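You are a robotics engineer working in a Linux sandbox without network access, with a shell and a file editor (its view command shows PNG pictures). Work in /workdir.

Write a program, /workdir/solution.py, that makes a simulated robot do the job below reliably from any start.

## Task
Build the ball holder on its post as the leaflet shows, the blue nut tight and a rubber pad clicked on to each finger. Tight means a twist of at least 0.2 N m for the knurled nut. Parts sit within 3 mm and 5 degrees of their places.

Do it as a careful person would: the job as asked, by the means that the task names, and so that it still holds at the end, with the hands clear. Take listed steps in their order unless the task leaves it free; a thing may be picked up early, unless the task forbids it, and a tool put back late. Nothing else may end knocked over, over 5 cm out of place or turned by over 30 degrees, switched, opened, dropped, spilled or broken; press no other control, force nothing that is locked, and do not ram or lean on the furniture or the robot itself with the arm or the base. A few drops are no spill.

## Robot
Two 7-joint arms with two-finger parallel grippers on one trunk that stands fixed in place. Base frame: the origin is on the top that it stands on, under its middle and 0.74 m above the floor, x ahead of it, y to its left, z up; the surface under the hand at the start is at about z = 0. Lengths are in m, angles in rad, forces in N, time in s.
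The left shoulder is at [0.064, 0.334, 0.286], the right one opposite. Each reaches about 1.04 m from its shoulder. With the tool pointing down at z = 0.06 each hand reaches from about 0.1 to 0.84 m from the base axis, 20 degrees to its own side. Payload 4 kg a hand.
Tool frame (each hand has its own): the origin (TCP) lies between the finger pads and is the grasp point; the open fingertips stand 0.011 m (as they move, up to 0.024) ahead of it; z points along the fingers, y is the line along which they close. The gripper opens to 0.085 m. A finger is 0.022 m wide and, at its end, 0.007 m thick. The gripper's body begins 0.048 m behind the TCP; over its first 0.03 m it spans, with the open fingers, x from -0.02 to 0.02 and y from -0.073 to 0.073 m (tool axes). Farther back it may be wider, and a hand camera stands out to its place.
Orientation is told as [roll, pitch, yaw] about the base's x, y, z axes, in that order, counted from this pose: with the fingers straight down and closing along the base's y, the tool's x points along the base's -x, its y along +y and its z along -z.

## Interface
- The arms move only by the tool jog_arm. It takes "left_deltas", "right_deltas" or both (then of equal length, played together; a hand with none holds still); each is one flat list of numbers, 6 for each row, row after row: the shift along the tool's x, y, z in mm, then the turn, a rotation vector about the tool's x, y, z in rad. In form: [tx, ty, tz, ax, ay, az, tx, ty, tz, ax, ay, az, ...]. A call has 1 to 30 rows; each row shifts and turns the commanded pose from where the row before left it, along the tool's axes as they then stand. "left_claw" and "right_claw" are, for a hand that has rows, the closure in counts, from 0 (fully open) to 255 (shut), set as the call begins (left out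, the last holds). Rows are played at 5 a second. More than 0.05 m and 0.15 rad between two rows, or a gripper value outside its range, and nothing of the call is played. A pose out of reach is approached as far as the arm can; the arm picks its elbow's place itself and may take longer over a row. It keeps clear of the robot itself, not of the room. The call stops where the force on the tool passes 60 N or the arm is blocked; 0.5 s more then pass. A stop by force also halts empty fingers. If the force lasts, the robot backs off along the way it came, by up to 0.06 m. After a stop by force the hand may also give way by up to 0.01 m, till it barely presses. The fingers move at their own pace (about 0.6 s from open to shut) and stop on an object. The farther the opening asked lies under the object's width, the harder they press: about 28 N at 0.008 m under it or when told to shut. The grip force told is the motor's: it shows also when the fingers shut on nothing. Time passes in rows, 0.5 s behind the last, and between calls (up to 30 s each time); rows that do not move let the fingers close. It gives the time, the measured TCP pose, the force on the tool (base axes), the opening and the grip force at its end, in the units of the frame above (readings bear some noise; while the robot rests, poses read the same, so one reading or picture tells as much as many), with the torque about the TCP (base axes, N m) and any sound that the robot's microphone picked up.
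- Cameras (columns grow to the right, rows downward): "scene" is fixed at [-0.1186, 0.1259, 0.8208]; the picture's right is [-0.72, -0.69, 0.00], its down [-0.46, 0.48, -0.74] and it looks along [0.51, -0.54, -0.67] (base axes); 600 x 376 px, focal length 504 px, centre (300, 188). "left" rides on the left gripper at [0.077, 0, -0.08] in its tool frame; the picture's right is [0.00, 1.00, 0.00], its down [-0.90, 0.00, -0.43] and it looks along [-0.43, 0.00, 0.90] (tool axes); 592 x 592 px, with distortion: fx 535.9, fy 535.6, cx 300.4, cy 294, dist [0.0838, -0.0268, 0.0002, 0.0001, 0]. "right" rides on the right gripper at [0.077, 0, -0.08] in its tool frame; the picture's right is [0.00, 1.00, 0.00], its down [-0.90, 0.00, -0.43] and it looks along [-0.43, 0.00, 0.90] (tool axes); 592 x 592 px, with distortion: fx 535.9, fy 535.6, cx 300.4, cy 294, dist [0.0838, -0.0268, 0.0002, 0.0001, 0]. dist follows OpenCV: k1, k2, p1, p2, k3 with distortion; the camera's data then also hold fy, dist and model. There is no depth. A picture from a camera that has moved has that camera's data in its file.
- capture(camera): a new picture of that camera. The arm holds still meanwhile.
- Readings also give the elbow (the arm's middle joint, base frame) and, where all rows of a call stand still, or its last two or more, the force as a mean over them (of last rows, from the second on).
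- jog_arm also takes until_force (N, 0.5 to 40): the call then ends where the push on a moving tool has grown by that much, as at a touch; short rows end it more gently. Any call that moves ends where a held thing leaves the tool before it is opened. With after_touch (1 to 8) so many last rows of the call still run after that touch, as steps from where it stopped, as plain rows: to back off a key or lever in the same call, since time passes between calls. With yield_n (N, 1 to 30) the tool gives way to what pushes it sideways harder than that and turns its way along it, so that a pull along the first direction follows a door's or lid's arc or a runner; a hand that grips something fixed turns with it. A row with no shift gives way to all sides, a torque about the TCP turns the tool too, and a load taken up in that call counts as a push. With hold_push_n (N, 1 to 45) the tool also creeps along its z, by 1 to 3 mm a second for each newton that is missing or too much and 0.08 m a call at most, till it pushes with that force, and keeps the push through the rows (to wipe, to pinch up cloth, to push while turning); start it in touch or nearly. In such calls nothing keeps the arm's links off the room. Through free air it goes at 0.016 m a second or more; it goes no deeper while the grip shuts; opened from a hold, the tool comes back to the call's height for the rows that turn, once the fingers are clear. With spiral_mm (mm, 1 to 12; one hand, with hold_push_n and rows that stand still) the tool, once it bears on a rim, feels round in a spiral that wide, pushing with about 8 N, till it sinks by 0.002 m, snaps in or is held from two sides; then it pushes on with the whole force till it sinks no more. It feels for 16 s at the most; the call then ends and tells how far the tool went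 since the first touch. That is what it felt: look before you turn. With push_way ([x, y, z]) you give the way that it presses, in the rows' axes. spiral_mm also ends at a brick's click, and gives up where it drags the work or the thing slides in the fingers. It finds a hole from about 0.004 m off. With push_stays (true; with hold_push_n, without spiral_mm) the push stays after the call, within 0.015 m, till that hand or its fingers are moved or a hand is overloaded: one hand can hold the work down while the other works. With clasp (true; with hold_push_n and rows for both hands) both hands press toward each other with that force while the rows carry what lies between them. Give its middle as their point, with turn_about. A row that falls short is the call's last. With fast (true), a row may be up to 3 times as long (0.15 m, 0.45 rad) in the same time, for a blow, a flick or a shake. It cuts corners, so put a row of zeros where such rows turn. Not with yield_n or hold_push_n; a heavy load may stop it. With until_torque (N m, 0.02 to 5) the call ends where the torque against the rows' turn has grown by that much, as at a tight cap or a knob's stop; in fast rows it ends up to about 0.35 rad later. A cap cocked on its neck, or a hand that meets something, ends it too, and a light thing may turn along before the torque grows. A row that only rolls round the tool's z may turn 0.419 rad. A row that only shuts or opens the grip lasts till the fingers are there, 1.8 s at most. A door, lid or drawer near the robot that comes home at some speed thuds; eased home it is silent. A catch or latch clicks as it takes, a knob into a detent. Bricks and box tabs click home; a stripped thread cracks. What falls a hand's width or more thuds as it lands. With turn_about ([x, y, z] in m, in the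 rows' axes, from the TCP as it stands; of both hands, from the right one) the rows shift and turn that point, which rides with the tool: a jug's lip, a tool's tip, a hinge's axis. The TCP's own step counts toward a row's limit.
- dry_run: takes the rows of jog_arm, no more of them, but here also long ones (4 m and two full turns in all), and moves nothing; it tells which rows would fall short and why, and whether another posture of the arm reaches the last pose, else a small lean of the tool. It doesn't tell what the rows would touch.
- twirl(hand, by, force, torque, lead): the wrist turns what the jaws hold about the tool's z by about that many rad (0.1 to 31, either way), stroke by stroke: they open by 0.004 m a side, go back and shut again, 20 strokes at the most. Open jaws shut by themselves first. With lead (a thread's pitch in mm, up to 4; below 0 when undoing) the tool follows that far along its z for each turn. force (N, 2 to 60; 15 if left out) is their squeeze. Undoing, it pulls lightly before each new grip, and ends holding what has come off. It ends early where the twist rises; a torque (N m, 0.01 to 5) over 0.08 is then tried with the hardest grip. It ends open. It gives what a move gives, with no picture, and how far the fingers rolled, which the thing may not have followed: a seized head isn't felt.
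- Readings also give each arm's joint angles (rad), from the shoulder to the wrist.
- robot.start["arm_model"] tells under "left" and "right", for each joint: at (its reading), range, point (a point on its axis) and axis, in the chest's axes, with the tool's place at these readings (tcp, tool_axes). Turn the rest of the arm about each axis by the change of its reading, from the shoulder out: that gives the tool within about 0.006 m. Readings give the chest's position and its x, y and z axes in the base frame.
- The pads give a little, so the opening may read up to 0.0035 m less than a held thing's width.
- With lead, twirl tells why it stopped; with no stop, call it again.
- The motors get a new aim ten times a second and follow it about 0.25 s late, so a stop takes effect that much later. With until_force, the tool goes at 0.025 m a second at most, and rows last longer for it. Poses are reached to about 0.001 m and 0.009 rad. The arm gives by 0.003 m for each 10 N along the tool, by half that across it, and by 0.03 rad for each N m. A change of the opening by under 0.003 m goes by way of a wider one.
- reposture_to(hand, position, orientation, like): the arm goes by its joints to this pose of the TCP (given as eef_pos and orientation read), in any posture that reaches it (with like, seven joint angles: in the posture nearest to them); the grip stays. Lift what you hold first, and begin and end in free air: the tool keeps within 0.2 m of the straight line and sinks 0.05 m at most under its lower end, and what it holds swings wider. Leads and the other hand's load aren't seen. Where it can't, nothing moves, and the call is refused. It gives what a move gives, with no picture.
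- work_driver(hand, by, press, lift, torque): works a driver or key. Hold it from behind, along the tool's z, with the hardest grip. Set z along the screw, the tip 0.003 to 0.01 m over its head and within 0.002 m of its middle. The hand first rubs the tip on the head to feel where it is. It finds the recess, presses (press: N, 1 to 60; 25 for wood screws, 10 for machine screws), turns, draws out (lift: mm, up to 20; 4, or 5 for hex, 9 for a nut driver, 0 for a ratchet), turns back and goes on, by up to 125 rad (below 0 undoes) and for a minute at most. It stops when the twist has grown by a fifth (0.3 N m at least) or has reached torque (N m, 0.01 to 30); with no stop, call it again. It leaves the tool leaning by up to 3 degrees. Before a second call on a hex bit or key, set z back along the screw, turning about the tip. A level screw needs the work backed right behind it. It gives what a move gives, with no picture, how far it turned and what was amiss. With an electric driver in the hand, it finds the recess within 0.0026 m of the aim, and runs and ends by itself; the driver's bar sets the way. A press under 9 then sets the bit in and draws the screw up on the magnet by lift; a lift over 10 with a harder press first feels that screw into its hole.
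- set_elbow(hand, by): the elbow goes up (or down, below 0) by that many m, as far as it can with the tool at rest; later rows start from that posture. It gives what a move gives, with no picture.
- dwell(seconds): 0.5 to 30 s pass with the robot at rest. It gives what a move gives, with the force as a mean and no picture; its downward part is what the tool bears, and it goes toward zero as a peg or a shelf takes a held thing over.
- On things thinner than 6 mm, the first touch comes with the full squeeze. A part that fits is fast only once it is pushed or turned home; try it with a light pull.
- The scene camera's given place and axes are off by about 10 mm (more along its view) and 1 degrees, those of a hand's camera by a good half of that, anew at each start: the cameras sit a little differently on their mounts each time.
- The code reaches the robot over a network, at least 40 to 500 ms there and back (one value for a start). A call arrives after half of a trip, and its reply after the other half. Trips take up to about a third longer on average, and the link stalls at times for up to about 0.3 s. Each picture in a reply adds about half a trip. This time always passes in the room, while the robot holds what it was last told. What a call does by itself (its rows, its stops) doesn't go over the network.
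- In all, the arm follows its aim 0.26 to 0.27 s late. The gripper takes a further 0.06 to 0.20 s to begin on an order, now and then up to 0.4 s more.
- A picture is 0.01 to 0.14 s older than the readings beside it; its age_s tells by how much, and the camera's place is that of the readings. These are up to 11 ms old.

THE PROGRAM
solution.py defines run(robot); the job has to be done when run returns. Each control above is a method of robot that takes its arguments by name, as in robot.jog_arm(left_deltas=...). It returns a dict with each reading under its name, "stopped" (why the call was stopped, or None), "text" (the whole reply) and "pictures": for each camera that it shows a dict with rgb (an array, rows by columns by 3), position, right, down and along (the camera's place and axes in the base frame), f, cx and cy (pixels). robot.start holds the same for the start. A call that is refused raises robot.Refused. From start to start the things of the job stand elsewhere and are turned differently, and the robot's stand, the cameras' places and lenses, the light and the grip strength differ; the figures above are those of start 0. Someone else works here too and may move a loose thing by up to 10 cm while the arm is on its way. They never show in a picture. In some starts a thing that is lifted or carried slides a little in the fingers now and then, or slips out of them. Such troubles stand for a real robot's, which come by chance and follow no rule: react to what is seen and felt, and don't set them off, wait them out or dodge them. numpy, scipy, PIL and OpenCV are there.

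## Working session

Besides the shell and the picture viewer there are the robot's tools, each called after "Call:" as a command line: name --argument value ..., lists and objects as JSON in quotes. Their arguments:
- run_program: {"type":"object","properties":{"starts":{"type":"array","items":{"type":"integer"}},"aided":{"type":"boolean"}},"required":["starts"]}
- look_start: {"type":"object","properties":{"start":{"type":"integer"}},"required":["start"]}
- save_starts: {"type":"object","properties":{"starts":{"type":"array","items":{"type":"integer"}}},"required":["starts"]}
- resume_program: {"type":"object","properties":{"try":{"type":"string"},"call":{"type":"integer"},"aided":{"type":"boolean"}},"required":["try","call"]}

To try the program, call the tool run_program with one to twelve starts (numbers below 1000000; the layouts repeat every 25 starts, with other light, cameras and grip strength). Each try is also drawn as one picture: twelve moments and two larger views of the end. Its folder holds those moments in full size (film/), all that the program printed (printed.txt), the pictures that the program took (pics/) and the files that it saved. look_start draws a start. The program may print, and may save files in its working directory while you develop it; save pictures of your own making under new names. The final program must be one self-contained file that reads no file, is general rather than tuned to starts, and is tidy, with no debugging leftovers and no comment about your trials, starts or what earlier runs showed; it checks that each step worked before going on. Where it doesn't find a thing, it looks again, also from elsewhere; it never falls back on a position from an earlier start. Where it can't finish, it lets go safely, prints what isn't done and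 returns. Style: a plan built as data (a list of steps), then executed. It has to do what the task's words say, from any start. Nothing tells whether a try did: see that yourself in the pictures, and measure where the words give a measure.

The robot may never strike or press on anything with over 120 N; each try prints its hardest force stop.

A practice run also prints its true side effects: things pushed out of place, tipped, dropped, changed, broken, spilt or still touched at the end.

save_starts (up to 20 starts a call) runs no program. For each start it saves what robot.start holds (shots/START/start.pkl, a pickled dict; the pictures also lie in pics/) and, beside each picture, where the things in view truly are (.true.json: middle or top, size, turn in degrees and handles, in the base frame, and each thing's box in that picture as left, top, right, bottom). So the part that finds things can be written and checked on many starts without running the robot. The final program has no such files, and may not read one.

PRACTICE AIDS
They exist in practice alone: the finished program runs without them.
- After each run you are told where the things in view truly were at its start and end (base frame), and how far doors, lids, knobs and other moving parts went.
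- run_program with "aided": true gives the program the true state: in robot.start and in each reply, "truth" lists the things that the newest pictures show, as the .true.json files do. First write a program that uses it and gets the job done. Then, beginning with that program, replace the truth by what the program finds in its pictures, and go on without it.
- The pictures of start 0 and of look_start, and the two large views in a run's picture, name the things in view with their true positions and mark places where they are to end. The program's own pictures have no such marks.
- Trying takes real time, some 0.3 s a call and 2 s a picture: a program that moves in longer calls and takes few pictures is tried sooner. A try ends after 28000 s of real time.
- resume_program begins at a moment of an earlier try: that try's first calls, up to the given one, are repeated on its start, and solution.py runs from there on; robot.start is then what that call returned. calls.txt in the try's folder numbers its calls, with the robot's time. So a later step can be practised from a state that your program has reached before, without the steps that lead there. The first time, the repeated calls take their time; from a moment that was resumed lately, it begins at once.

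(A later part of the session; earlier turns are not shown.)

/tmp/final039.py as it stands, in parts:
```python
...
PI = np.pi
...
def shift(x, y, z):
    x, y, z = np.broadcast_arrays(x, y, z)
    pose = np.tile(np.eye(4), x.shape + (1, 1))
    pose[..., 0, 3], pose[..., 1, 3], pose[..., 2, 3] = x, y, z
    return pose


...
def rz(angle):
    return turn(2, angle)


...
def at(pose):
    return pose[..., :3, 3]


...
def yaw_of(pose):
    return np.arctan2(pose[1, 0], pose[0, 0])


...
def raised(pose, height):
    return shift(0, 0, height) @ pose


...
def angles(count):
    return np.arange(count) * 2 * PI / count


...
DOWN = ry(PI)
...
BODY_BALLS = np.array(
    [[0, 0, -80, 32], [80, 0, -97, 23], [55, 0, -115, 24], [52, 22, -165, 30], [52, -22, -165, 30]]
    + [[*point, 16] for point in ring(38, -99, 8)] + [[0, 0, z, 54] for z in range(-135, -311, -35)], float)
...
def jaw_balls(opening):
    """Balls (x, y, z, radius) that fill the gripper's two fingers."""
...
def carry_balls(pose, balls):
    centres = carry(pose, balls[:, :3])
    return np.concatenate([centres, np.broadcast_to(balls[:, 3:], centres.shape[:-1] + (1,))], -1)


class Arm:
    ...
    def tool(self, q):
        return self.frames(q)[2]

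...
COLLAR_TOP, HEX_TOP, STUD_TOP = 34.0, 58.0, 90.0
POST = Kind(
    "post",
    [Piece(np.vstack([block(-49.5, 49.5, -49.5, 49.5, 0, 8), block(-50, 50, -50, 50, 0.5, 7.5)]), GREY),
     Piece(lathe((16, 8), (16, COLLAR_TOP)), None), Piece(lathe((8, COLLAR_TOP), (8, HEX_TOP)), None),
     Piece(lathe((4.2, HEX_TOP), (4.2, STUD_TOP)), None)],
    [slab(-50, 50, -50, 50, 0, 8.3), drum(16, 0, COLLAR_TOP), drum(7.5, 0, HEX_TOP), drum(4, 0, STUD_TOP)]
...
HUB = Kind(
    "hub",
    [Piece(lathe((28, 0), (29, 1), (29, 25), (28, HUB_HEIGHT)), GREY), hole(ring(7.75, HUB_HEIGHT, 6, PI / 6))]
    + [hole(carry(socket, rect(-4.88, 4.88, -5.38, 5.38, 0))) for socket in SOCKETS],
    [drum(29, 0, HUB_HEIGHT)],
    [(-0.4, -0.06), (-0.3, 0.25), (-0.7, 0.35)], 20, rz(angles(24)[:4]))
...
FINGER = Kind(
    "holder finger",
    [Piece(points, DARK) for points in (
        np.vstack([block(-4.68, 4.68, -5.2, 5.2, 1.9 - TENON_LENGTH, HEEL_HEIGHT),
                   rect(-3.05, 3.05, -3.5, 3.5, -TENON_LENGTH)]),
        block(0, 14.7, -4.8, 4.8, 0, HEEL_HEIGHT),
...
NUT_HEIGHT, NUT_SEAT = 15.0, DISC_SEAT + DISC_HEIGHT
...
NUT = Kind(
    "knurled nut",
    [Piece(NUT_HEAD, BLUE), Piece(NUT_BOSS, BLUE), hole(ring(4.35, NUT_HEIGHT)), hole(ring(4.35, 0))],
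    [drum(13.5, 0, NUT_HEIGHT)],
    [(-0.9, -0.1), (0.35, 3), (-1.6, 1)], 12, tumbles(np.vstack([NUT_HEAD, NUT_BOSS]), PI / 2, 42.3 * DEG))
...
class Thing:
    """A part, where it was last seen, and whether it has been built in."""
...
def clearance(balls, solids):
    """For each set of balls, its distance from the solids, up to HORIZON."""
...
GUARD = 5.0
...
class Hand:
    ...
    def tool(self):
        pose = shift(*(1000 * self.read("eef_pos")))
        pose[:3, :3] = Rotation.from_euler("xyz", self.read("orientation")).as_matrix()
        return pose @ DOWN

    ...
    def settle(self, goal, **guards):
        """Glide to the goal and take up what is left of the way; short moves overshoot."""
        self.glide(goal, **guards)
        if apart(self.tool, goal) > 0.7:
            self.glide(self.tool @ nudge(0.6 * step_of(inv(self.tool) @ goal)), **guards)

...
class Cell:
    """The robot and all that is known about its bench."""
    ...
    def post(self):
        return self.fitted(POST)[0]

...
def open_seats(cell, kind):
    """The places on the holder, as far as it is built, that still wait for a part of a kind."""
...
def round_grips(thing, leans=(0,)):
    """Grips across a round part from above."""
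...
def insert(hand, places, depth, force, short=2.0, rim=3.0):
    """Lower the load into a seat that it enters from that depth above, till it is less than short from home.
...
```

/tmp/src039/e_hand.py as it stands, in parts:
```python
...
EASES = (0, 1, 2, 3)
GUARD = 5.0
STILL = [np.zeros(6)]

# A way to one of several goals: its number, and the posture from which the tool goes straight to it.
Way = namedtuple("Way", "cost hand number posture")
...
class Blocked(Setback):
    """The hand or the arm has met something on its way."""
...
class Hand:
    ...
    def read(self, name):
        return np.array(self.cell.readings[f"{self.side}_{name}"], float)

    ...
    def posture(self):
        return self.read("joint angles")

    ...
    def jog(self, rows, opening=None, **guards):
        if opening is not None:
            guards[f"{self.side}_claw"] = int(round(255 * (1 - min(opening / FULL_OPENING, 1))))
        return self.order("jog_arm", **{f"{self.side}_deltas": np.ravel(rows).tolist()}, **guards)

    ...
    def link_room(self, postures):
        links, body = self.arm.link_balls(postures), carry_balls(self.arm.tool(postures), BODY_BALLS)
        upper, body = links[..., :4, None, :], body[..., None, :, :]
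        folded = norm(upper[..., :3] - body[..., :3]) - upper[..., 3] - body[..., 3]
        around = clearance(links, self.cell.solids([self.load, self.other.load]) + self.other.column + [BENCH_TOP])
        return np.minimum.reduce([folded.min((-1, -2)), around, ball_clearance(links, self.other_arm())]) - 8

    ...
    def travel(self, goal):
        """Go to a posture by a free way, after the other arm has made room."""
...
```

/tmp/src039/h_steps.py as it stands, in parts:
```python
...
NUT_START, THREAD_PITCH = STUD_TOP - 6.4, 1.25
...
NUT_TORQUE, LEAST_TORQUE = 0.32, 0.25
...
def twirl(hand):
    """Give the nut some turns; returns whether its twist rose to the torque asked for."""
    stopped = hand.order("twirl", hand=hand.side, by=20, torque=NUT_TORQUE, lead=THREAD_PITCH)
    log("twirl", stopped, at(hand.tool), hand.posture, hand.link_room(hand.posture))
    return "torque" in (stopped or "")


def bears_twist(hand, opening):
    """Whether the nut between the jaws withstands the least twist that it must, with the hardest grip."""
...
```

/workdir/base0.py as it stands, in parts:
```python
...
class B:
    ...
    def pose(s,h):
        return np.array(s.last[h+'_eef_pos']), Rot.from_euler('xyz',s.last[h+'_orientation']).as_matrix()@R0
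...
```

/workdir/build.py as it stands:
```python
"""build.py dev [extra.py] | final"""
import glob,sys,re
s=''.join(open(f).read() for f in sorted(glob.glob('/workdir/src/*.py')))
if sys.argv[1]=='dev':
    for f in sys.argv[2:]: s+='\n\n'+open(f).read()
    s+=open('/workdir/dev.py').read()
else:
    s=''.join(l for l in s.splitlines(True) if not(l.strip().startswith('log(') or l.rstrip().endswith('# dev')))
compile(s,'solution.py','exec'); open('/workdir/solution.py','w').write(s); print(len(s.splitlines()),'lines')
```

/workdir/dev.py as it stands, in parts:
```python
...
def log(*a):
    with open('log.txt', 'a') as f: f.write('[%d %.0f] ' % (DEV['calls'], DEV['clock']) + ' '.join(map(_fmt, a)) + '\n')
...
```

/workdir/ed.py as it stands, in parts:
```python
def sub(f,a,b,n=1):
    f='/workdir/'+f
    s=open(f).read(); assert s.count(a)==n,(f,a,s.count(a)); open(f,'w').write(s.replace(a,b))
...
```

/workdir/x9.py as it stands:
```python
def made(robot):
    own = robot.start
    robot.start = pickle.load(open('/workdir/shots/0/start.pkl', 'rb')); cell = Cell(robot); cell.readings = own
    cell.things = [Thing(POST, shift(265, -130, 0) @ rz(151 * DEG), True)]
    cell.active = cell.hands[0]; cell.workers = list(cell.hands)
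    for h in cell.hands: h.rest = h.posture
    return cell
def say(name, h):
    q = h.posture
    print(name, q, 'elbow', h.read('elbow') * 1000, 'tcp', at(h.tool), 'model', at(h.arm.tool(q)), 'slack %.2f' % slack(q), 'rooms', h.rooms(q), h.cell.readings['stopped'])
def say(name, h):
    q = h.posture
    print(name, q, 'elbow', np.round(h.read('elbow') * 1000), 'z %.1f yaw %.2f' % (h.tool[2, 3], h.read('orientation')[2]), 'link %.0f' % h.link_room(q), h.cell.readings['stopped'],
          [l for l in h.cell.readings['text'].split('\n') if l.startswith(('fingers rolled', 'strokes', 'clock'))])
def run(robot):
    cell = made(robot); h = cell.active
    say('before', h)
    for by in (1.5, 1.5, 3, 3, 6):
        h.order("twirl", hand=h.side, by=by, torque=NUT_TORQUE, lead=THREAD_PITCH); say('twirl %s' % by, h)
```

Call:
resume_program --try "039_start256" --call 529

```text
start 256: the program ran to its end; ended at 1204 s after 5 calls; force stops 0; side effects: none; picture: runs/041_start256/film.png
truly, at the start (base frame, m): holder hub middle [0.287, 0.218, 0.013], turned 146.0 degrees; holder finger middle [0.178, 0.143, 0.009], turned -56.0 degrees; holder finger middle [0.458, -0.099, 0.01], turned 155.0 degrees; holder finger middle [0.169, -0.064, 0.01], turned -162.0 degrees; holder finger middle [0.266, -0.423, 0.01], turned -113.0 degrees; holder finger middle [0.307, -0.2, 0.009], turned -25.0 degrees; holder finger middle [0.183, -0.142, 0.011], turned -92.0 degrees; clamp disc middle [0.157, -0.023, 0.004], turned -111.0 degrees; knurled nut middle [0.362, -0.041, 0.008], turned 9.0 degrees; rubber pad middle [0.192, -0.23, 0.009], turned -85.0 degrees; rubber pad middle [0.37, -0.122, 0.009], turned 32.0 degrees; rubber pad middle [0.263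, -0.036, 0.009], turned -22.0 degrees; rubber pad middle [0.382, -0.221, 0.009], turned -96.0 degrees; rubber pad middle [0.143, -0.247, 0.009], turned -58.0 degrees; rubber pad middle [0.249, -0.224, 0.009], turned 37.0 degrees; finger stand middle [0.308, -0.324, 0.011], turned -89.0 degrees
truly, at the end (base frame, m): holder hub middle [0.265, -0.13, 0.047], turned 151.0 degrees; holder finger middle [0.31, -0.103, 0.078], turned 31.0 degrees; holder finger middle [0.219, -0.104, 0.078], turned 151.0 degrees; holder finger middle [0.219, -0.157, 0.078], turned -149.0 degrees; holder finger middle [0.265, -0.183, 0.078], turned -89.0 degrees; holder finger middle [0.264, -0.077, 0.078], turned 91.0 degrees; holder finger middle [0.311, -0.156, 0.078], turned -29.0 degrees; clamp disc middle [0.265, -0.13, 0.072], turned -140.0 degrees; knurled nut middle [0.265, -0.13, 0.088], turned 128.0 degrees; rubber pad middle [0.235, -0.37, 0.009], turned -41.0 degrees; rubber pad middle [0.205, -0.279, 0.009], turned 29.0 degrees; rubber pad middle [0.236, 0.109, 0.009], turned 23.0 degrees; rubber pad middle [0.143, -0.247, 0.009], turned -58.0 degrees; rubber pad middle [0.234, -0.311, 0.009], turned 44.0 degrees; finger stand middle [0.308, -0.321, 0.011], turned -90.0 degrees; finger stand middle [0.34, 0.085, 0.011], turned -90.0 degrees
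before [ 1.11  0.31  0.43  2.31 -0.25  0.56  0.5 ] elbow [ 123. -215.  686.] z 108.6 yaw -2.15 link 32 stopped in row 5 (right hand): the force on the tool changed by as much as was asked; the commanded pose now lies on the row's line, as far along as the tool got ['clock: 1113.6']
twirl 1.5 [ 1.22  0.33  0.57  2.32 -0.34  0.57 -0.89] elbow [ 114. -202.  683.] z 108.0 yaw 2.63 link 32 None ['clock: 1120.9', 'fingers rolled: 1.501', 'strokes: 2']
twirl 1.5 [ 1.44  0.38  0.87  2.33 -0.52  0.62 -2.18] elbow [  86. -173.  674.] z 107.7 yaw 1.14 link 32 None ['clock: 1128.5', 'fingers rolled: 1.501', 'strokes: 2']
twirl 3 [ 1.74  0.71  1.46  2.33 -0.92  0.96 -2.58] elbow [ 25. -55. 600.] z 107.0 yaw 0.23 link -30 None ['clock: 1147.2', 'fingers rolled: 3.002', 'strokes: 3']
twirl 3 [ 1.76  0.79  1.55  2.34 -0.96  1.05 -2.36] elbow [ 15. -33. 578.] z 106.4 yaw 0.37 link -54 None ['clock: 1171.6', 'fingers rolled: 3.002', 'strokes: 3']
twirl 6 [ 1.65  0.52  1.2   2.34 -0.76  0.74 -2.38] elbow [  52. -114.  650.] z 104.8 yaw 0.66 link 32 None ['clock: 1203.5', 'fingers rolled: 6.004', 'strokes: 3']
t 1203.5 cpu 0 calls 5
```

```bash
cd /workdir && cat runs/041_start256/printed.txt
```

```text
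before [ 1.11  0.31  0.43  2.31 -0.25  0.56  0.5 ] elbow [ 123. -215.  686.] z 108.6 yaw -2.15 link 32 stopped in row 5 (right hand): the force on the tool changed by as much as was asked; the commanded pose now lies on the row's line, as far along as the tool got ['clock: 1113.6']
twirl 1.5 [ 1.22  0.33  0.57  2.32 -0.34  0.57 -0.89] elbow [ 114. -202.  683.] z 108.0 yaw 2.63 link 32 None ['clock: 1120.9', 'fingers rolled: 1.501', 'strokes: 2']
twirl 1.5 [ 1.44  0.38  0.87  2.33 -0.52  0.62 -2.18] elbow [  86. -173.  674.] z 107.7 yaw 1.14 link 32 None ['clock: 1128.5', 'fingers rolled: 1.501', 'strokes: 2']
twirl 3 [ 1.74  0.71  1.46  2.33 -0.92  0.96 -2.58] elbow [ 25. -55. 600.] z 107.0 yaw 0.23 link -30 None ['clock: 1147.2', 'fingers rolled: 3.002', 'strokes: 3']
twirl 3 [ 1.76  0.79  1.55  2.34 -0.96  1.05 -2.36] elbow [ 15. -33. 578.] z 106.4 yaw 0.37 link -54 None ['clock: 1171.6', 'fingers rolled: 3.002', 'strokes: 3']
twirl 6 [ 1.65  0.52  1.2   2.34 -0.76  0.74 -2.38] elbow [  52. -114.  650.] z 104.8 yaw 0.66 link 32 None ['clock: 1203.5', 'fingers rolled: 6.004', 'strokes: 3']
t 1203.5 cpu 0 calls 5
```

```bash
cd /workdir && grep -n "def round_grips" -A12 solution.py; grep -h "twirl" runs/03[235]_*/trace.txt | sed 's/.*-> //' | cut -c1-330 | awk '{$1=$2=$3=$4="";print}' | head -14; python - <<'EOF'
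import sys; sys.path.insert(0,'/tmp')
from final039 import *
cell=Cell.__new__(Cell); cell.things=[Thing(POST,np.eye(4),True)]
cell.things.append(Thing(HUB,shift(0,0,COLLAR_TOP),True))
for s in open_seats(cell,FINGER): cell.things.append(Thing(FINGER,s,True))
nut=Thing(NUT,shift(0,0,NUT_SEAT)); g=round_grips(nut); print(g.width,g.play,len(g.tools), g.tools[0][:3,3])
sol=[s for t in cell.things if t.kind is FINGER for s in t.solids]
for o in (27,35,41,44):
    tools=rz(angles(72))@nut.pose@g.tools[0]
    print(o, clearance(carry_balls(tools,np.vstack([BODY_BALLS,jaw_balls(o)])),sol).min())
EOF
grep -n "def unwind" -A6 src/e_hand.py; grep -n "def twirl" -A8 src/h_steps.py; cat ed.py
```

```text
1378:def round_grips(thing, leans=(0,)):
1379-    """Grips across a round part from above."""
1380-    width, height, lowest = ROUND[thing.kind.name]
1381-    lean, yaw = grid(np.array(leans) * DEG, angles(24))
1382-    depth = (height - lowest - 5 * np.abs(np.sin(lean))) / np.cos(lean)
1383-    tools = shift(0, 0, height) @ rz(yaw) @ ry(lean) @ DOWN @ shift(6 * np.sign(lean), 0, depth - tip_reach(width))
1384-    return Grips(tools, 3 * np.abs(lean), width, 6)
1385-
1386-
1387-def tipping_grips(thing):
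1388-    """Slanting grips on a round part that has fallen over, by which it can be given a quarter turn."""
1389-    width = ROUND[thing.kind.name][0]
1390-    end = shift(0, 0, points_of(thing.kind)[:, 2].max()) @ rx(PI) if is_on_head(thing.pose) else np.eye(4)
    w41.5 F[0.07, -0.14, -0.01] M[-0.01, -0.05, 0.01] fingers rolled: 17.279 | strokes: 6
    w42.1 F[-0.04, -0.12, 0.22] M[0.0, 0.03, 0.02] fingers rolled: 13.788 | strokes: 5
    w41.8 F[-0.11, -0.06, 0.03] M[0.05, 0.02, 0.0] fingers rolled: 7.505 | strokes: 5 | stopped: the twist at the wrist rose to the torque asked for
    F[-0.19, -0.32, -0.12] M[0.03, -0.02, -0.03] fingers rolled: 15.882 | strokes: 6
    F[-0.1, -0.02, -0.05] M[-0.03, 0.01, -0.01] fingers rolled: 16.232 | strokes: 6
    w41.2 F[-0.01, 0.03, 0.18] M[0.0, 0.01, 0.02] fingers rolled: 5.219 | strokes: 4 | stopped: the twist at the wrist rose to the torque asked for
    F[-0.26, 0.04, 0.09] M[-0.02, 0.02, 0.0] fingers rolled: 13.788 | strokes: 5
    F[-0.12, -0.11, -0.02] M[0.01, -0.02, 0.0] fingers rolled: 13.09 | strokes: 5
    F[-0.19, 0.06, -0.05] M[0.0, 0.0, 0.0] fingers rolled: 10.158 | strokes: 6 | stopped: the twist at the wrist rose to the torque asked for
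    F[-0.08, -0.01, -0.06] M[0.01, -0.01, 0.03] fingers rolled: 13.788 | strokes: 5
    F[-0.05, -0.13, -0.15] M[0.01, -0.02, -0.01] fingers rolled: 13.614 | strokes: 5
    F[0.07, -0.01, 0.0] M[-0.01, -0.02, -0.02] fingers rolled: 9.791 | strokes: 5 | stopped: the twist at the wrist rose to the torque asked for
    F[-0.12, -0.06, -0.13] M[0.03, 0.02, 0.0] fingers rolled: 13.963 | strokes: 5
    F[-0.12, 0.1, 0.21] M[0.01, 0.01, 0.0] fingers rolled: 13.614 | strokes: 5
27 6 24 [-1.84055922e-15  0.00000000e+00  2.70293066e+01]
27 11.850000000000016
35 10.639061149900368
41 9.65619540070287
44 9.246809093961087
119:    def unwind(self):
120-        """Turn the last joint back, so that it has room to screw something on."""
121-        posture = self.posture
122-        posture[6] = self.arm.sign * max(self.arm.sign * posture[6], -0.6)
123-        self.travel(posture)
124-
125-    def weigh(self):
178:def twirl(hand):
179-    """Give the nut some turns; returns whether its twist rose to the torque asked for."""
180-    stopped = hand.order("twirl", hand=hand.side, by=20, torque=NUT_TORQUE, lead=THREAD_PITCH)
181-    log("twirl", stopped, at(hand.tool), hand.posture, hand.link_room(hand.posture))
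182-    return "torque" in (stopped or "")
183-
184-
185-def bears_twist(hand, opening):
186-    """Whether the nut between the jaws withstands the least twist that it must, with the hardest grip."""
def sub(f,a,b,n=1):
    f='/workdir/'+f
    s=open(f).read(); assert s.count(a)==n,(f,a,s.count(a)); open(f,'w').write(s.replace(a,b))
def cut(f,a,b,new):
    f='/workdir/'+f
    s=open(f).read(); i=s.index(a); j=s.index(b,i) if b else len(s); open(f,'w').write(s[:i]+new+s[j:])
```

```bash
cd /workdir && python - <<'EOF'
from ed import sub
sub('src/e_hand.py','GUARD = 5.0\n','GUARD = 5.0\n# How far the last joint turns either way in screwing; nearer to its ends, the elbow swings along.\nWRIST_SWEEP = 1.5\n')
sub('src/e_hand.py','''        posture[6] = self.arm.sign * max(self.arm.sign * posture[6], -0.6)
        self.travel(posture)
''','''        posture[6] = self.arm.sign * max(self.arm.sign * posture[6], 0.4)
        self.travel(posture)

    def roll_back(self):
        """Roll the open jaws back to where the wrist's sweep begins."""
        angle = self.arm.sign * self.posture[6] - WRIST_SWEEP
        if angle < -0.1 and self.jog(14 * [[0, 0, 0, 0, 0, angle / 14]] + STILL, until_torque=0.5):
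            raise Blocked("the jaws met something as they rolled back")
''')
sub('src/h_steps.py','''    """Give the nut some turns; returns whether its twist rose to the torque asked for."""
    stopped = hand.order("twirl", hand=hand.side, by=20, torque=NUT_TORQUE, lead=THREAD_PITCH)
    log("twirl", stopped, at(hand.tool), hand.posture, hand.link_room(hand.posture))
    return "torque" in (stopped or "")
''','''    """Give the nut some half turns; returns whether its twist rose to the torque asked for."""
    for _ in range(6):
        angle = float(max(hand.arm.sign * hand.posture[6] + WRIST_SWEEP, 0.5))
        stopped = hand.order("twirl", hand=hand.side, by=angle, torque=NUT_TORQUE, lead=THREAD_PITCH)
        log("twirl", angle, stopped, at(hand.tool), hand.posture, hand.link_room(hand.posture))
        if stopped:
            return "torque" in stopped
        hand.roll_back()
    return False
''')
s=open('x9.py').read()
s=s[:s.rindex('def run')]+'''def run(robot):
    cell = made(robot); h = cell.active
    order = h.order
    def told(control, **k):
        r = order(control, **k); say(control[:5] + ' %.1f' % k.get('by', 0) + ' xy %s' % at(h.tool)[:2], h); return r
    h.order = told
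    say('before', h)
    for _ in range(4):
        if twirl(h): break
    print('bears', bears_twist(h, 39))
    print('again', twirl(h))
    print('bears', bears_twist(h, 39))
'''
open('x9.py','w').write(s)
EOF
python build.py dev x9.py
```

```text
2247 lines
```

Call:
resume_program --try "039_start256" --call 529

```text
start 256: the program ran to its end; ended at 1334 s after 38 calls; force stops 0; side effects: none; picture: runs/042_start256/film.png
truly, at the start (base frame, m): holder hub middle [0.287, 0.218, 0.013], turned 146.0 degrees; holder finger middle [0.178, 0.143, 0.009], turned -56.0 degrees; holder finger middle [0.458, -0.099, 0.01], turned 155.0 degrees; holder finger middle [0.169, -0.064, 0.01], turned -162.0 degrees; holder finger middle [0.266, -0.423, 0.01], turned -113.0 degrees; holder finger middle [0.307, -0.2, 0.009], turned -25.0 degrees; holder finger middle [0.183, -0.142, 0.011], turned -92.0 degrees; clamp disc middle [0.157, -0.023, 0.004], turned -111.0 degrees; knurled nut middle [0.362, -0.041, 0.008], turned 9.0 degrees; rubber pad middle [0.192, -0.23, 0.009], turned -85.0 degrees; rubber pad middle [0.37, -0.122, 0.009], turned 32.0 degrees; rubber pad middle [0.263, -0.036, 0.009], turned -22.0 degrees; rubber pad middle [0.382, -0.221, 0.009], turned -96.0 degrees; rubber pad middle [0.143, -0.247, 0.009], turned -58.0 degrees; rubber pad middle [0.249, -0.224, 0.009], turned 37.0 degrees; finger stand middle [0.308, -0.324, 0.011], turned -89.0 degrees
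truly, at the end (base frame, m): holder hub middle [0.265, -0.13, 0.047], turned 150.0 degrees; holder finger middle [0.31, -0.104, 0.078], turned 30.0 degrees; holder finger middle [0.22, -0.104, 0.078], turned 150.0 degrees; holder finger middle [0.219, -0.156, 0.079], turned -150.0 degrees; holder finger middle [0.264, -0.182, 0.078], turned -90.0 degrees; holder finger middle [0.265, -0.078, 0.078], turned 90.0 degrees; holder finger middle [0.31, -0.156, 0.078], turned -30.0 degrees; clamp disc middle [0.265, -0.13, 0.072], turned -141.0 degrees; knurled nut middle [0.265, -0.13, 0.083], turned -68.0 degrees; rubber pad middle [0.235, -0.37, 0.009], turned -41.0 degrees; rubber pad middle [0.205, -0.279, 0.009], turned 29.0 degrees; rubber pad middle [0.236, 0.109, 0.009], turned 23.0 degrees; rubber pad middle [0.382, -0.221, 0.009], turned -96.0 degrees; rubber pad middle [0.143, -0.247, 0.009], turned -58.0 degrees; rubber pad middle [0.234, -0.311, 0.009], turned 44.0 degrees; finger stand middle [0.308, -0.321, 0.011], turned -90.0 degrees
 None ['clock: 1270.6', 'fingers rolled: 2.496', 'strokes: 2']
jog_a 0.0 xy [ 266.9 -131.3] [ 0.24  0.39 -0.66  2.29  0.45  0.58  1.  ] elbow [ 214. -300.  673.] z 105.3 yaw -0.90 link 32 None ['clock: 1274.3']
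twirl 2.5 xy [ 263.1 -129.7] [ 0.79  0.3   0.02  2.31 -0.02  0.52 -1.02] elbow [ 151. -244.  689.] z 105.9 yaw 2.88 link 32 None ['clock: 1282.7', 'fingers rolled: 2.496', 'strokes: 2']
jog_a 0.0 xy [ 263.5 -130.1] [ 0.23  0.39 -0.68  2.3   0.45  0.57  1.02] elbow [ 214. -302.  676.] z 105.6 yaw -0.88 link 32 None ['clock: 1286.4']
twirl 2.5 xy [ 264.3 -130.3] [ 0.74  0.31 -0.03  2.31  0.02  0.52 -0.83] elbow [ 157. -248.  686.] z 104.9 yaw 3.10 link 32 the twist at the wrist rose to the torque asked for ['clock: 1303.6', 'fingers rolled: 2.112', 'strokes: 3']
jog_a 0.0 xy [ 264.3 -130.2] [ 0.74  0.31 -0.03  2.31  0.02  0.52 -0.84] elbow [ 157. -248.  686.] z 104.9 yaw 3.10 link 32 None ['clock: 1304.8']
jog_a 0.0 xy [ 264.2 -130.2] [ 0.75  0.31 -0.03  2.31  0.02  0.52 -0.85] elbow [ 155. -248.  686.] z 104.9 yaw 3.09 link 32 stopped in row 3 (right hand): the torque grew by the amount asked; the commanded pose is now the measured one ['clock: 1306.0']
jog_a 0.0 xy [ 264.2 -130.2] [ 0.75  0.31 -0.03  2.31  0.02  0.52 -0.85] elbow [ 155. -248.  686.] z 104.9 yaw 3.09 link 32 None ['clock: 1307.3']
bears True
twirl 0.7 xy [ 264.3 -129.9] [ 0.89  0.31  0.15  2.31 -0.08  0.52 -1.38] elbow [ 146. -233.  686.] z 104.7 yaw 2.44 link 32 None ['clock: 1313.9', 'fingers rolled: 0.663', 'strokes: 1']
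jog_a 0.0 xy [ 264.6 -129.4] [ 0.26  0.38 -0.64  2.29  0.44  0.57  0.93] elbow [ 210. -297.  676.] z 105.6 yaw -0.96 link 32 None ['clock: 1317.5']
twirl 2.4 xy [ 264.7 -129.4] [ 0.33  0.37 -0.56  2.29  0.37  0.56  0.69] elbow [ 202. -287.  678.] z 105.5 yaw -1.28 link 32 the twist at the wrist rose to the torque asked for ['clock: 1329.7', 'fingers rolled: 0.192', 'strokes: 2']
again True
jog_a 0.0 xy [ 264.7 -129.4] [ 0.33  0.37 -0.56  2.29  0.38  0.56  0.69] elbow [ 202. -287.  678.] z 105.6 yaw -1.28 link 32 None ['clock: 1331.3']
jog_a 0.0 xy [ 264.6 -129. ] [ 0.35  0.36 -0.54  2.29  0.37  0.56  0.65] elbow [ 200. -283.  677.] z 105.5 yaw -1.31 link 32 stopped in row 3 (right hand): the torque grew by the amount asked; the commanded pose is now the measured one ['clock: 1332.6']
jog_a 0.0 xy [ 264.7 -129. ] [ 0.35  0.36 -0.54  2.29  0.37  0.56  0.65] elbow [ 200. -283.  677.] z 105.5 yaw -1.31 link 32 None ['clock: 1333.9']
bears True
t 1333.9 cpu 0 calls 38
```

```bash
cd /workdir && cat runs/042_start256/printed.txt | cut -c1-290
```

```text
before [ 1.11  0.31  0.43  2.31 -0.25  0.56  0.5 ] elbow [ 123. -215.  686.] z 108.6 yaw -2.15 link 32 stopped in row 5 (right hand): the force on the tool changed by as much as was asked; the commanded pose now lies on the row's line, as far along as the tool got ['clock: 1113.6']
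twirl 2.0 xy [ 264.9 -129.6] [ 1.3   0.34  0.67  2.32 -0.39  0.59 -1.33] elbow [ 106. -191.  681.] z 107.8 yaw 2.14 link 32 None ['clock: 1121.5', 'fingers rolled: 1.99', 'strokes: 2']
jog_a 0.0 xy [ 265.5 -130.6] [ 0.68  0.31 -0.1   2.3   0.05  0.54  1.  ] elbow [ 163. -252.  686.] z 108.2 yaw -1.32 link 32 None ['clock: 1125.2']
twirl 2.5 xy [ 264.3 -129.7] [ 1.05  0.31  0.35  2.31 -0.2   0.55 -1.22] elbow [ 130. -218.  687.] z 107.6 yaw 2.46 link 32 None ['clock: 1133.9', 'fingers rolled: 2.513', 'strokes: 2']
jog_a 0.0 xy [ 264.6 -128.9] [ 0.43  0.34 -0.41  2.29  0.24  0.55  1.01] elbow [ 188. -276.  680.] z 107.2 yaw -1.10 link 32 None ['clock: 1137.6']
twirl 2.5 xy [ 266.2 -130.9] [ 0.89  0.3   0.16  2.31 -0.1   0.53 -1.13] elbow [ 144. -233.  685.] z 106.7 yaw 2.67 link 32 None ['clock: 1146.4', 'fingers rolled: 2.513', 'strokes: 2']
jog_a 0.0 xy [ 265.6 -131. ] [ 0.32  0.37 -0.56  2.29  0.36  0.58  1.  ] elbow [ 205. -289.  679.] z 107.0 yaw -0.99 link 32 None ['clock: 1150.1']
twirl 2.5 xy [ 263.9 -129.8] [ 0.85  0.3   0.11  2.31 -0.07  0.53 -1.04] elbow [ 147. -236.  688.] z 106.4 yaw 2.79 link 32 None ['clock: 1159.0', 'fingers rolled: 2.496', 'strokes: 2']
jog_a 0.0 xy [ 264.2 -128.9] [ 0.28  0.38 -0.62  2.29  0.4   0.58  0.99] elbow [ 210. -292.  680.] z 106.4 yaw -0.94 link 32 None ['clock: 1162.7']
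twirl 2.5 xy [ 266.2 -130.5] [ 0.81  0.31  0.06  2.31 -0.04  0.53 -1.01] elbow [ 152. -243.  686.] z 105.9 yaw 2.85 link 32 None ['clock: 1171.4', 'fingers rolled: 2.496', 'strokes: 2']
jog_a 0.0 xy [ 266.1 -129.9] [ 0.28  0.39 -0.62  2.28  0.42  0.58  1.  ] elbow [ 213. -294.  677.] z 104.9 yaw -0.93 link 32 None ['clock: 1175.1']
twirl 2.5 xy [ 264.4 -129.9] [ 0.81  0.31  0.05  2.31 -0.04  0.52 -1.01] elbow [ 150. -240.  686.] z 104.7 yaw 2.86 link 32 None ['clock: 1183.8', 'fingers rolled: 2.496', 'strokes: 2']
jog_a 0.0 xy [ 265.6 -129.3] [ 0.27  0.39 -0.63  2.29  0.43  0.57  1.  ] elbow [ 212. -296.  678.] z 105.0 yaw -0.92 link 32 None ['clock: 1187.5']
twirl 2.5 xy [ 264.9 -130.3] [ 0.8   0.31  0.04  2.31 -0.04  0.52 -0.99] elbow [ 154. -243.  691.] z 104.3 yaw 2.87 link 32 None ['clock: 1196.2', 'fingers rolled: 2.496', 'strokes: 2']
jog_a 0.0 xy [ 266.  -130.3] [ 0.25  0.39 -0.64  2.29  0.42  0.58  1.01] elbow [ 211. -299.  676.] z 106.1 yaw -0.92 link 32 None ['clock: 1199.9']
twirl 2.5 xy [ 264.2 -129.9] [ 0.8   0.3   0.04  2.31 -0.03  0.52 -1.02] elbow [ 150. -243.  687.] z 105.5 yaw 2.85 link 32 None ['clock: 1208.7', 'fingers rolled: 2.513', 'strokes: 2']
jog_a 0.0 xy [ 264.9 -129.5] [ 0.26  0.39 -0.65  2.29  0.43  0.58  1.  ] elbow [ 211. -298.  675.] z 105.7 yaw -0.90 link 32 None ['clock: 1212.4']
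twirl 2.5 xy [ 265.4 -130.2] [ 0.8   0.31  0.04  2.31 -0.02  0.52 -1.01] elbow [ 153. -244.  687.] z 105.2 yaw 2.88 link 32 None ['clock: 1221.2', 'fingers rolled: 2.496', 'strokes: 2']
jog_a 0.0 xy [ 265.2 -131.2] [ 0.24  0.39 -0.65  2.29  0.44  0.57  1.01] elbow [ 214. -300.  678.] z 104.5 yaw -0.90 link 32 None ['clock: 1224.8']
twirl 2.5 xy [ 264. -130.] [ 0.79  0.31  0.03  2.31 -0.03  0.53 -1.01] elbow [ 151. -242.  686.] z 105.0 yaw 2.87 link 32 None ['clock: 1233.6', 'fingers rolled: 2.513', 'strokes: 2']
jog_a 0.0 xy [ 263.6 -128.9] [ 0.25  0.39 -0.65  2.29  0.45  0.57  0.99] elbow [ 214. -294.  673.] z 104.1 yaw -0.90 link 32 None ['clock: 1237.3']
twirl 2.5 xy [ 266.8 -130.7] [ 0.78  0.31  0.02  2.31 -0.02  0.52 -0.98] elbow [ 153. -242.  689.] z 104.6 yaw 2.90 link 32 None ['clock: 1246.0', 'fingers rolled: 2.496', 'strokes: 2']
jog_a 0.0 xy [ 267.2 -131. ] [ 0.24  0.39 -0.66  2.29  0.44  0.58  1.  ] elbow [ 216. -300.  676.] z 104.9 yaw -0.91 link 32 None ['clock: 1249.7']
twirl 2.5 xy [ 263.  -129.7] [ 0.79  0.3   0.02  2.31 -0.02  0.52 -1.02] elbow [ 152. -248.  689.] z 105.3 yaw 2.87 link 32 None ['clock: 1258.5', 'fingers rolled: 2.496', 'strokes: 2']
jog_a 0.0 xy [ 262.9 -129.3] [ 0.24  0.39 -0.67  2.29  0.45  0.57  0.99] elbow [ 216. -299.  676.] z 104.5 yaw -0.89 link 32 None ['clock: 1262.2']
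twirl 2.5 xy [ 266.9 -130.8] [ 0.78  0.31  0.02  2.31 -0.02  0.52 -0.99] elbow [ 157. -246.  687.] z 104.2 yaw 2.89 link 32 None ['clock: 1270.6', 'fingers rolled: 2.496', 'strokes: 2']
jog_a 0.0 xy [ 266.9 -131.3] [ 0.24  0.39 -0.66  2.29  0.45  0.58  1.  ] elbow [ 214. -300.  673.] z 105.3 yaw -0.90 link 32 None ['clock: 1274.3']
twirl 2.5 xy [ 263.1 -129.7] [ 0.79  0.3   0.02  2.31 -0.02  0.52 -1.02] elbow [ 151. -244.  689.] z 105.9 yaw 2.88 link 32 None ['clock: 1282.7', 'fingers rolled: 2.496', 'strokes: 2']
jog_a 0.0 xy [ 263.5 -130.1] [ 0.23  0.39 -0.68  2.3   0.45  0.57  1.02] elbow [ 214. -302.  676.] z 105.6 yaw -0.88 link 32 None ['clock: 1286.4']
twirl 2.5 xy [ 264.3 -130.3] [ 0.74  0.31 -0.03  2.31  0.02  0.52 -0.83] elbow [ 157. -248.  686.] z 104.9 yaw 3.10 link 32 the twist at the wrist rose to the torque asked for ['clock: 1303.6', 'fingers rolled: 2.112', 'strokes: 3']
jog_a 0.0 xy [ 264.3 -130.2] [ 0.74  0.31 -0.03  2.31  0.02  0.52 -0.84] elbow [ 157. -248.  686.] z 104.9 yaw 3.10 link 32 None ['clock: 1304.8']
jog_a 0.0 xy [ 264.2 -130.2] [ 0.75  0.31 -0.03  2.31  0.02  0.52 -0.85] elbow [ 155. -248.  686.] z 104.9 yaw 3.09 link 32 stopped in row 3 (right hand): the torque grew by the amount asked; the commanded pose is now the measured one ['clock: 1306.0']
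jog_a 0.0 xy [ 264.2 -130.2] [ 0.75  0.31 -0.03  2.31  0.02  0.52 -0.85] elbow [ 155. -248.  686.] z 104.9 yaw 3.09 link 32 None ['clock: 1307.3']
bears True
twirl 0.7 xy [ 264.3 -129.9] [ 0.89  0.31  0.15  2.31 -0.08  0.52 -1.38] elbow [ 146. -233.  686.] z 104.7 yaw 2.44 link 32 None ['clock: 1313.9', 'fingers rolled: 0.663', 'strokes: 1']
jog_a 0.0 xy [ 264.6 -129.4] [ 0.26  0.38 -0.64  2.29  0.44  0.57  0.93] elbow [ 210. -297.  676.] z 105.6 yaw -0.96 link 32 None ['clock: 1317.5']
twirl 2.4 xy [ 264.7 -129.4] [ 0.33  0.37 -0.56  2.29  0.37  0.56  0.69] elbow [ 202. -287.  678.] z 105.5 yaw -1.28 link 32 the twist at the wrist rose to the torque asked for ['clock: 1329.7', 'fingers rolled: 0.192', 'strokes: 2']
again True
jog_a 0.0 xy [ 264.7 -129.4] [ 0.33  0.37 -0.56  2.29  0.38  0.56  0.69] elbow [ 202. -287.  678.] z 105.6 yaw -1.28 link 32 None ['clock: 1331.3']
jog_a 0.0 xy [ 264.6 -129. ] [ 0.35  0.36 -0.54  2.29  0.37  0.56  0.65] elbow [ 200. -283.  677.] z 105.5 yaw -1.31 link 32 stopped in row 3 (right hand): the torque grew by the amount asked; the commanded pose is now the measured one ['clock: 1332.6']
jog_a 0.0 xy [ 264.7 -129. ] [ 0.35  0.36 -0.54  2.29  0.37  0.56  0.65] elbow [ 200. -283.  677.] z 105.5 yaw -1.31 link 32 None ['clock: 1333.9']
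bears True
t 1333.9 cpu 0 calls 38
```

```bash
cd /workdir && python - <<'EOF'
from ed import sub
sub('src/h_steps.py','''    for _ in range(6):
        angle = float(''','''    centre = shift(*at(hand.cell.post.pose)[:2], hand.tool[2, 3])
    for _ in range(6):
        angle = float(''')
sub('src/h_steps.py','''        hand.roll_back()
''','''        hand.roll_back()
        centre = raised(centre, -THREAD_PITCH * angle / (2 * PI))
        hand.settle(centre @ rz(yaw_of(hand.tool @ DOWN)) @ DOWN, until_force=GUARD)
''')
s=open('x9.py').read()
s=s[:s.index("    for _ in range(4):")]+"    print(twirl(h))\n"
open('x9.py','w').write(s)
EOF
python build.py dev x9.py
```

```text
2246 lines
```

Call:
resume_program --try "039_start256" --call 529

```text
start 256: the program ran to its end; ended at 1197 s after 21 calls; force stops 0; side effects: none; picture: runs/043_start256/film.png
truly, at the start (base frame, m): holder hub middle [0.287, 0.218, 0.013], turned 146.0 degrees; holder finger middle [0.178, 0.143, 0.009], turned -56.0 degrees; holder finger middle [0.458, -0.099, 0.01], turned 155.0 degrees; holder finger middle [0.169, -0.064, 0.01], turned -162.0 degrees; holder finger middle [0.266, -0.423, 0.01], turned -113.0 degrees; holder finger middle [0.307, -0.2, 0.009], turned -25.0 degrees; holder finger middle [0.183, -0.142, 0.011], turned -92.0 degrees; clamp disc middle [0.157, -0.023, 0.004], turned -111.0 degrees; knurled nut middle [0.362, -0.041, 0.008], turned 9.0 degrees; rubber pad middle [0.192, -0.23, 0.009], turned -85.0 degrees; rubber pad middle [0.37, -0.122, 0.009], turned 32.0 degrees; rubber pad middle [0.263, -0.036, 0.009], turned -22.0 degrees; rubber pad middle [0.382, -0.221, 0.009], turned -96.0 degrees; rubber pad middle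 [0.143, -0.247, 0.009], turned -58.0 degrees; rubber pad middle [0.249, -0.224, 0.009], turned 37.0 degrees; finger stand middle [0.308, -0.324, 0.011], turned -89.0 degrees
truly, at the end (base frame, m): holder hub middle [0.265, -0.13, 0.047], turned 151.0 degrees; holder finger middle [0.31, -0.103, 0.078], turned 31.0 degrees; holder finger middle [0.219, -0.104, 0.078], turned 151.0 degrees; holder finger middle [0.219, -0.157, 0.078], turned -149.0 degrees; holder finger middle [0.265, -0.183, 0.078], turned -89.0 degrees; holder finger middle [0.264, -0.077, 0.078], turned 91.0 degrees; holder finger middle [0.311, -0.156, 0.078], turned -29.0 degrees; clamp disc middle [0.265, -0.13, 0.072], turned -140.0 degrees; knurled nut middle [0.265, -0.13, 0.088], turned 165.0 degrees; rubber pad middle [0.235, -0.37, 0.009], turned -41.0 degrees; rubber pad middle [0.205, -0.279, 0.009], turned 29.0 degrees; rubber pad middle [0.236, 0.109, 0.009], turned 23.0 degrees; rubber pad middle [0.143, -0.247, 0.009], turned -58.0 degrees; rubber pad middle [0.234, -0.311, 0.009], turned 44.0 degrees; finger stand middle [0.308, -0.321, 0.011], turned -90.0 degrees; finger stand middle [0.34, 0.085, 0.011], turned -90.0 degrees
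.29  0.26  0.55  1.  ] elbow [ 185. -274.  686.] z 106.9 yaw -1.09 link 32 None ['clock: 1139.8']
jog_a 0.0 xy [ 264.5 -130. ] [ 0.45  0.34 -0.4   2.29  0.25  0.55  1.01] elbow [ 186. -277.  681.] z 106.9 yaw -1.09 link 32 None ['clock: 1140.8']
jog_a 0.0 xy [ 265.4 -129.2] [ 0.44  0.34 -0.4   2.29  0.25  0.56  1.01] elbow [ 186. -277.  686.] z 107.8 yaw -1.09 link 32 None ['clock: 1141.9']
twirl 2.5 xy [ 265.4 -130.5] [ 0.88  0.3   0.15  2.31 -0.1   0.53 -1.12] elbow [ 146. -239.  686.] z 108.1 yaw 2.68 link 32 None ['clock: 1150.7', 'fingers rolled: 2.513', 'strokes: 2']
jog_a 0.0 xy [ 265.4 -130.1] [ 0.3   0.36 -0.56  2.29  0.35  0.56  1.02] elbow [ 202. -292.  680.] z 107.6 yaw -0.99 link 32 None ['clock: 1154.4']
jog_a 0.0 xy [ 265.5 -129.9] [ 0.32  0.36 -0.56  2.29  0.36  0.57  1.  ] elbow [ 201. -290.  682.] z 107.6 yaw -0.99 link 32 None ['clock: 1155.5']
twirl 2.5 xy [ 264.7 -130.2] [ 0.85  0.3   0.11  2.31 -0.07  0.53 -1.05] elbow [ 146. -236.  690.] z 106.9 yaw 2.79 link 32 None ['clock: 1164.3', 'fingers rolled: 2.496', 'strokes: 2']
jog_a 0.0 xy [ 265.1 -130.4] [ 0.28  0.38 -0.61  2.29  0.4   0.58  1.  ] elbow [ 208. -294.  676.] z 106.2 yaw -0.94 link 32 None ['clock: 1168.0']
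jog_a 0.0 xy [ 264.2 -129.6] [ 0.29  0.38 -0.61  2.29  0.4   0.58  0.99] elbow [ 208. -294.  676.] z 106.3 yaw -0.94 link 32 None ['clock: 1169.0']
jog_a 0.0 xy [ 264.2 -129.6] [ 0.29  0.38 -0.61  2.29  0.4   0.58  0.99] elbow [ 208. -294.  676.] z 106.3 yaw -0.94 link 32 None ['clock: 1170.1']
twirl 2.5 xy [ 265.5 -130.5] [ 0.81  0.3   0.06  2.31 -0.04  0.53 -1.02] elbow [ 150. -242.  688.] z 106.8 yaw 2.85 link 32 None ['clock: 1178.8', 'fingers rolled: 2.496', 'strokes: 2']
jog_a 0.0 xy [ 265.9 -130.5] [ 0.27  0.38 -0.62  2.29  0.41  0.58  1.01] elbow [ 208. -293.  680.] z 106.3 yaw -0.92 link 32 None ['clock: 1182.5']
jog_a 0.0 xy [ 265.3 -129.6] [ 0.28  0.38 -0.62  2.29  0.41  0.58  1.  ] elbow [ 210. -296.  678.] z 106.1 yaw -0.92 link 32 None ['clock: 1183.6']
twirl 2.5 xy [ 265.1 -130.2] [ 0.81  0.3   0.05  2.31 -0.03  0.52 -1.01] elbow [ 150. -243.  687.] z 105.6 yaw 2.86 link 32 None ['clock: 1192.4', 'fingers rolled: 2.496', 'strokes: 2']
jog_a 0.0 xy [ 264.6 -130. ] [ 0.26  0.39 -0.64  2.29  0.42  0.58  1.01] elbow [ 214. -294.  679.] z 105.8 yaw -0.91 link 32 None ['clock: 1196.1']
jog_a 0.0 xy [ 265.  -129.9] [ 0.27  0.38 -0.63  2.29  0.42  0.57  1.  ] elbow [ 210. -296.  676.] z 105.6 yaw -0.92 link 32 None ['clock: 1197.2']
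False
t 1197.2 cpu 0 calls 21
```

```bash
cd /workdir && cat runs/043_start256/printed.txt | cut -c1-230; python build.py final && python chk.py | head -6; cp solution.py /tmp/final044.py; diff /tmp/final039.py solution.py
```

```text
before [ 1.11  0.31  0.43  2.31 -0.25  0.56  0.5 ] elbow [ 123. -215.  686.] z 108.6 yaw -2.15 link 32 stopped in row 5 (right hand): the force on the tool changed by as much as was asked; the commanded pose now lies on the row's 
twirl 2.0 xy [ 264.9 -129.6] [ 1.3   0.34  0.67  2.32 -0.39  0.59 -1.33] elbow [ 106. -191.  681.] z 107.8 yaw 2.14 link 32 None ['clock: 1121.5', 'fingers rolled: 1.99', 'strokes: 2']
jog_a 0.0 xy [ 265.5 -130.6] [ 0.68  0.31 -0.1   2.3   0.05  0.54  1.  ] elbow [ 163. -252.  686.] z 108.2 yaw -1.32 link 32 None ['clock: 1125.2']
jog_a 0.0 xy [ 265.5 -130.5] [ 0.68  0.31 -0.1   2.3   0.05  0.54  1.  ] elbow [ 163. -252.  686.] z 108.2 yaw -1.32 link 32 None ['clock: 1126.2']
jog_a 0.0 xy [ 264.9 -128.6] [ 0.7   0.31 -0.09  2.29  0.07  0.54  0.98] elbow [ 160. -254.  684.] z 108.0 yaw -1.32 link 32 None ['clock: 1127.3']
twirl 2.5 xy [ 266.  -130.8] [ 1.05  0.31  0.35  2.31 -0.2   0.55 -1.2 ] elbow [ 130. -218.  686.] z 107.6 yaw 2.49 link 32 None ['clock: 1136.1', 'fingers rolled: 2.478', 'strokes: 2']
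jog_a 0.0 xy [ 265.2 -130.6] [ 0.46  0.34 -0.39  2.29  0.26  0.55  1.  ] elbow [ 185. -274.  686.] z 106.9 yaw -1.09 link 32 None ['clock: 1139.8']
jog_a 0.0 xy [ 264.5 -130. ] [ 0.45  0.34 -0.4   2.29  0.25  0.55  1.01] elbow [ 186. -277.  681.] z 106.9 yaw -1.09 link 32 None ['clock: 1140.8']
jog_a 0.0 xy [ 265.4 -129.2] [ 0.44  0.34 -0.4   2.29  0.25  0.56  1.01] elbow [ 186. -277.  686.] z 107.8 yaw -1.09 link 32 None ['clock: 1141.9']
twirl 2.5 xy [ 265.4 -130.5] [ 0.88  0.3   0.15  2.31 -0.1   0.53 -1.12] elbow [ 146. -239.  686.] z 108.1 yaw 2.68 link 32 None ['clock: 1150.7', 'fingers rolled: 2.513', 'strokes: 2']
jog_a 0.0 xy [ 265.4 -130.1] [ 0.3   0.36 -0.56  2.29  0.35  0.56  1.02] elbow [ 202. -292.  680.] z 107.6 yaw -0.99 link 32 None ['clock: 1154.4']
jog_a 0.0 xy [ 265.5 -129.9] [ 0.32  0.36 -0.56  2.29  0.36  0.57  1.  ] elbow [ 201. -290.  682.] z 107.6 yaw -0.99 link 32 None ['clock: 1155.5']
twirl 2.5 xy [ 264.7 -130.2] [ 0.85  0.3   0.11  2.31 -0.07  0.53 -1.05] elbow [ 146. -236.  690.] z 106.9 yaw 2.79 link 32 None ['clock: 1164.3', 'fingers rolled: 2.496', 'strokes: 2']
jog_a 0.0 xy [ 265.1 -130.4] [ 0.28  0.38 -0.61  2.29  0.4   0.58  1.  ] elbow [ 208. -294.  676.] z 106.2 yaw -0.94 link 32 None ['clock: 1168.0']
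jog_a 0.0 xy [ 264.2 -129.6] [ 0.29  0.38 -0.61  2.29  0.4   0.58  0.99] elbow [ 208. -294.  676.] z 106.3 yaw -0.94 link 32 None ['clock: 1169.0']
jog_a 0.0 xy [ 264.2 -129.6] [ 0.29  0.38 -0.61  2.29  0.4   0.58  0.99] elbow [ 208. -294.  676.] z 106.3 yaw -0.94 link 32 None ['clock: 1170.1']
twirl 2.5 xy [ 265.5 -130.5] [ 0.81  0.3   0.06  2.31 -0.04  0.53 -1.02] elbow [ 150. -242.  688.] z 106.8 yaw 2.85 link 32 None ['clock: 1178.8', 'fingers rolled: 2.496', 'strokes: 2']
jog_a 0.0 xy [ 265.9 -130.5] [ 0.27  0.38 -0.62  2.29  0.41  0.58  1.01] elbow [ 208. -293.  680.] z 106.3 yaw -0.92 link 32 None ['clock: 1182.5']
jog_a 0.0 xy [ 265.3 -129.6] [ 0.28  0.38 -0.62  2.29  0.41  0.58  1.  ] elbow [ 210. -296.  678.] z 106.1 yaw -0.92 link 32 None ['clock: 1183.6']
twirl 2.5 xy [ 265.1 -130.2] [ 0.81  0.3   0.05  2.31 -0.03  0.52 -1.01] elbow [ 150. -243.  687.] z 105.6 yaw 2.86 link 32 None ['clock: 1192.4', 'fingers rolled: 2.496', 'strokes: 2']
jog_a 0.0 xy [ 264.6 -130. ] [ 0.26  0.39 -0.64  2.29  0.42  0.58  1.01] elbow [ 214. -294.  679.] z 105.8 yaw -0.91 link 32 None ['clock: 1196.1']
jog_a 0.0 xy [ 265.  -129.9] [ 0.27  0.38 -0.63  2.29  0.42  0.57  1.  ] elbow [ 210. -296.  676.] z 105.6 yaw -0.92 link 32 None ['clock: 1197.2']
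False
t 1197.2 cpu 0 calls 21
2111 lines
long []
left []
unused top [] twice []
unused methods []
unused attrs set()
plate_from unused [] undefined ['hand', 'cell']
679a680,681
> # How far the last joint turns either way in screwing; nearer to its ends, the elbow swings along.
> WRIST_SWEEP = 1.5
792c794
<         posture[6] = self.arm.sign * max(self.arm.sign * posture[6], -0.6)
---
>         posture[6] = self.arm.sign * max(self.arm.sign * posture[6], 0.4)
794a797,802
>     def roll_back(self):
>         """Roll the open jaws back to where the wrist's sweep begins."""
>         angle = self.arm.sign * self.posture[6] - WRIST_SWEEP
>         if angle < -0.1 and self.jog(14 * [[0, 0, 0, 0, 0, angle / 14]] + STILL, until_torque=0.5):
>             raise Blocked("the jaws met something as they rolled back")
> 
1906,1908c1914,1924
<     """Give the nut some turns; returns whether its twist rose to the torque asked for."""
<     stopped = hand.order("twirl", hand=hand.side, by=20, torque=NUT_TORQUE, lead=THREAD_PITCH)
<     return "torque" in (stopped or "")
---
>     """Give the nut some half turns; returns whether its twist rose to the torque asked for."""
>     centre = shift(*at(hand.cell.post.pose)[:2], hand.tool[2, 3])
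>     for _ in range(6):
>         angle = float(max(hand.arm.sign * hand.posture[6] + WRIST_SWEEP, 0.5))
>         stopped = hand.order("twirl", hand=hand.side, by=angle, torque=NUT_TORQUE, lead=THREAD_PITCH)
>         if stopped:
>             return "torque" in stopped
>         hand.roll_back()
>         centre = raised(centre, -THREAD_PITCH * angle / (2 * PI))
>         hand.settle(centre @ rz(yaw_of(hand.tool @ DOWN)) @ DOWN, until_force=GUARD)
>     return False
```

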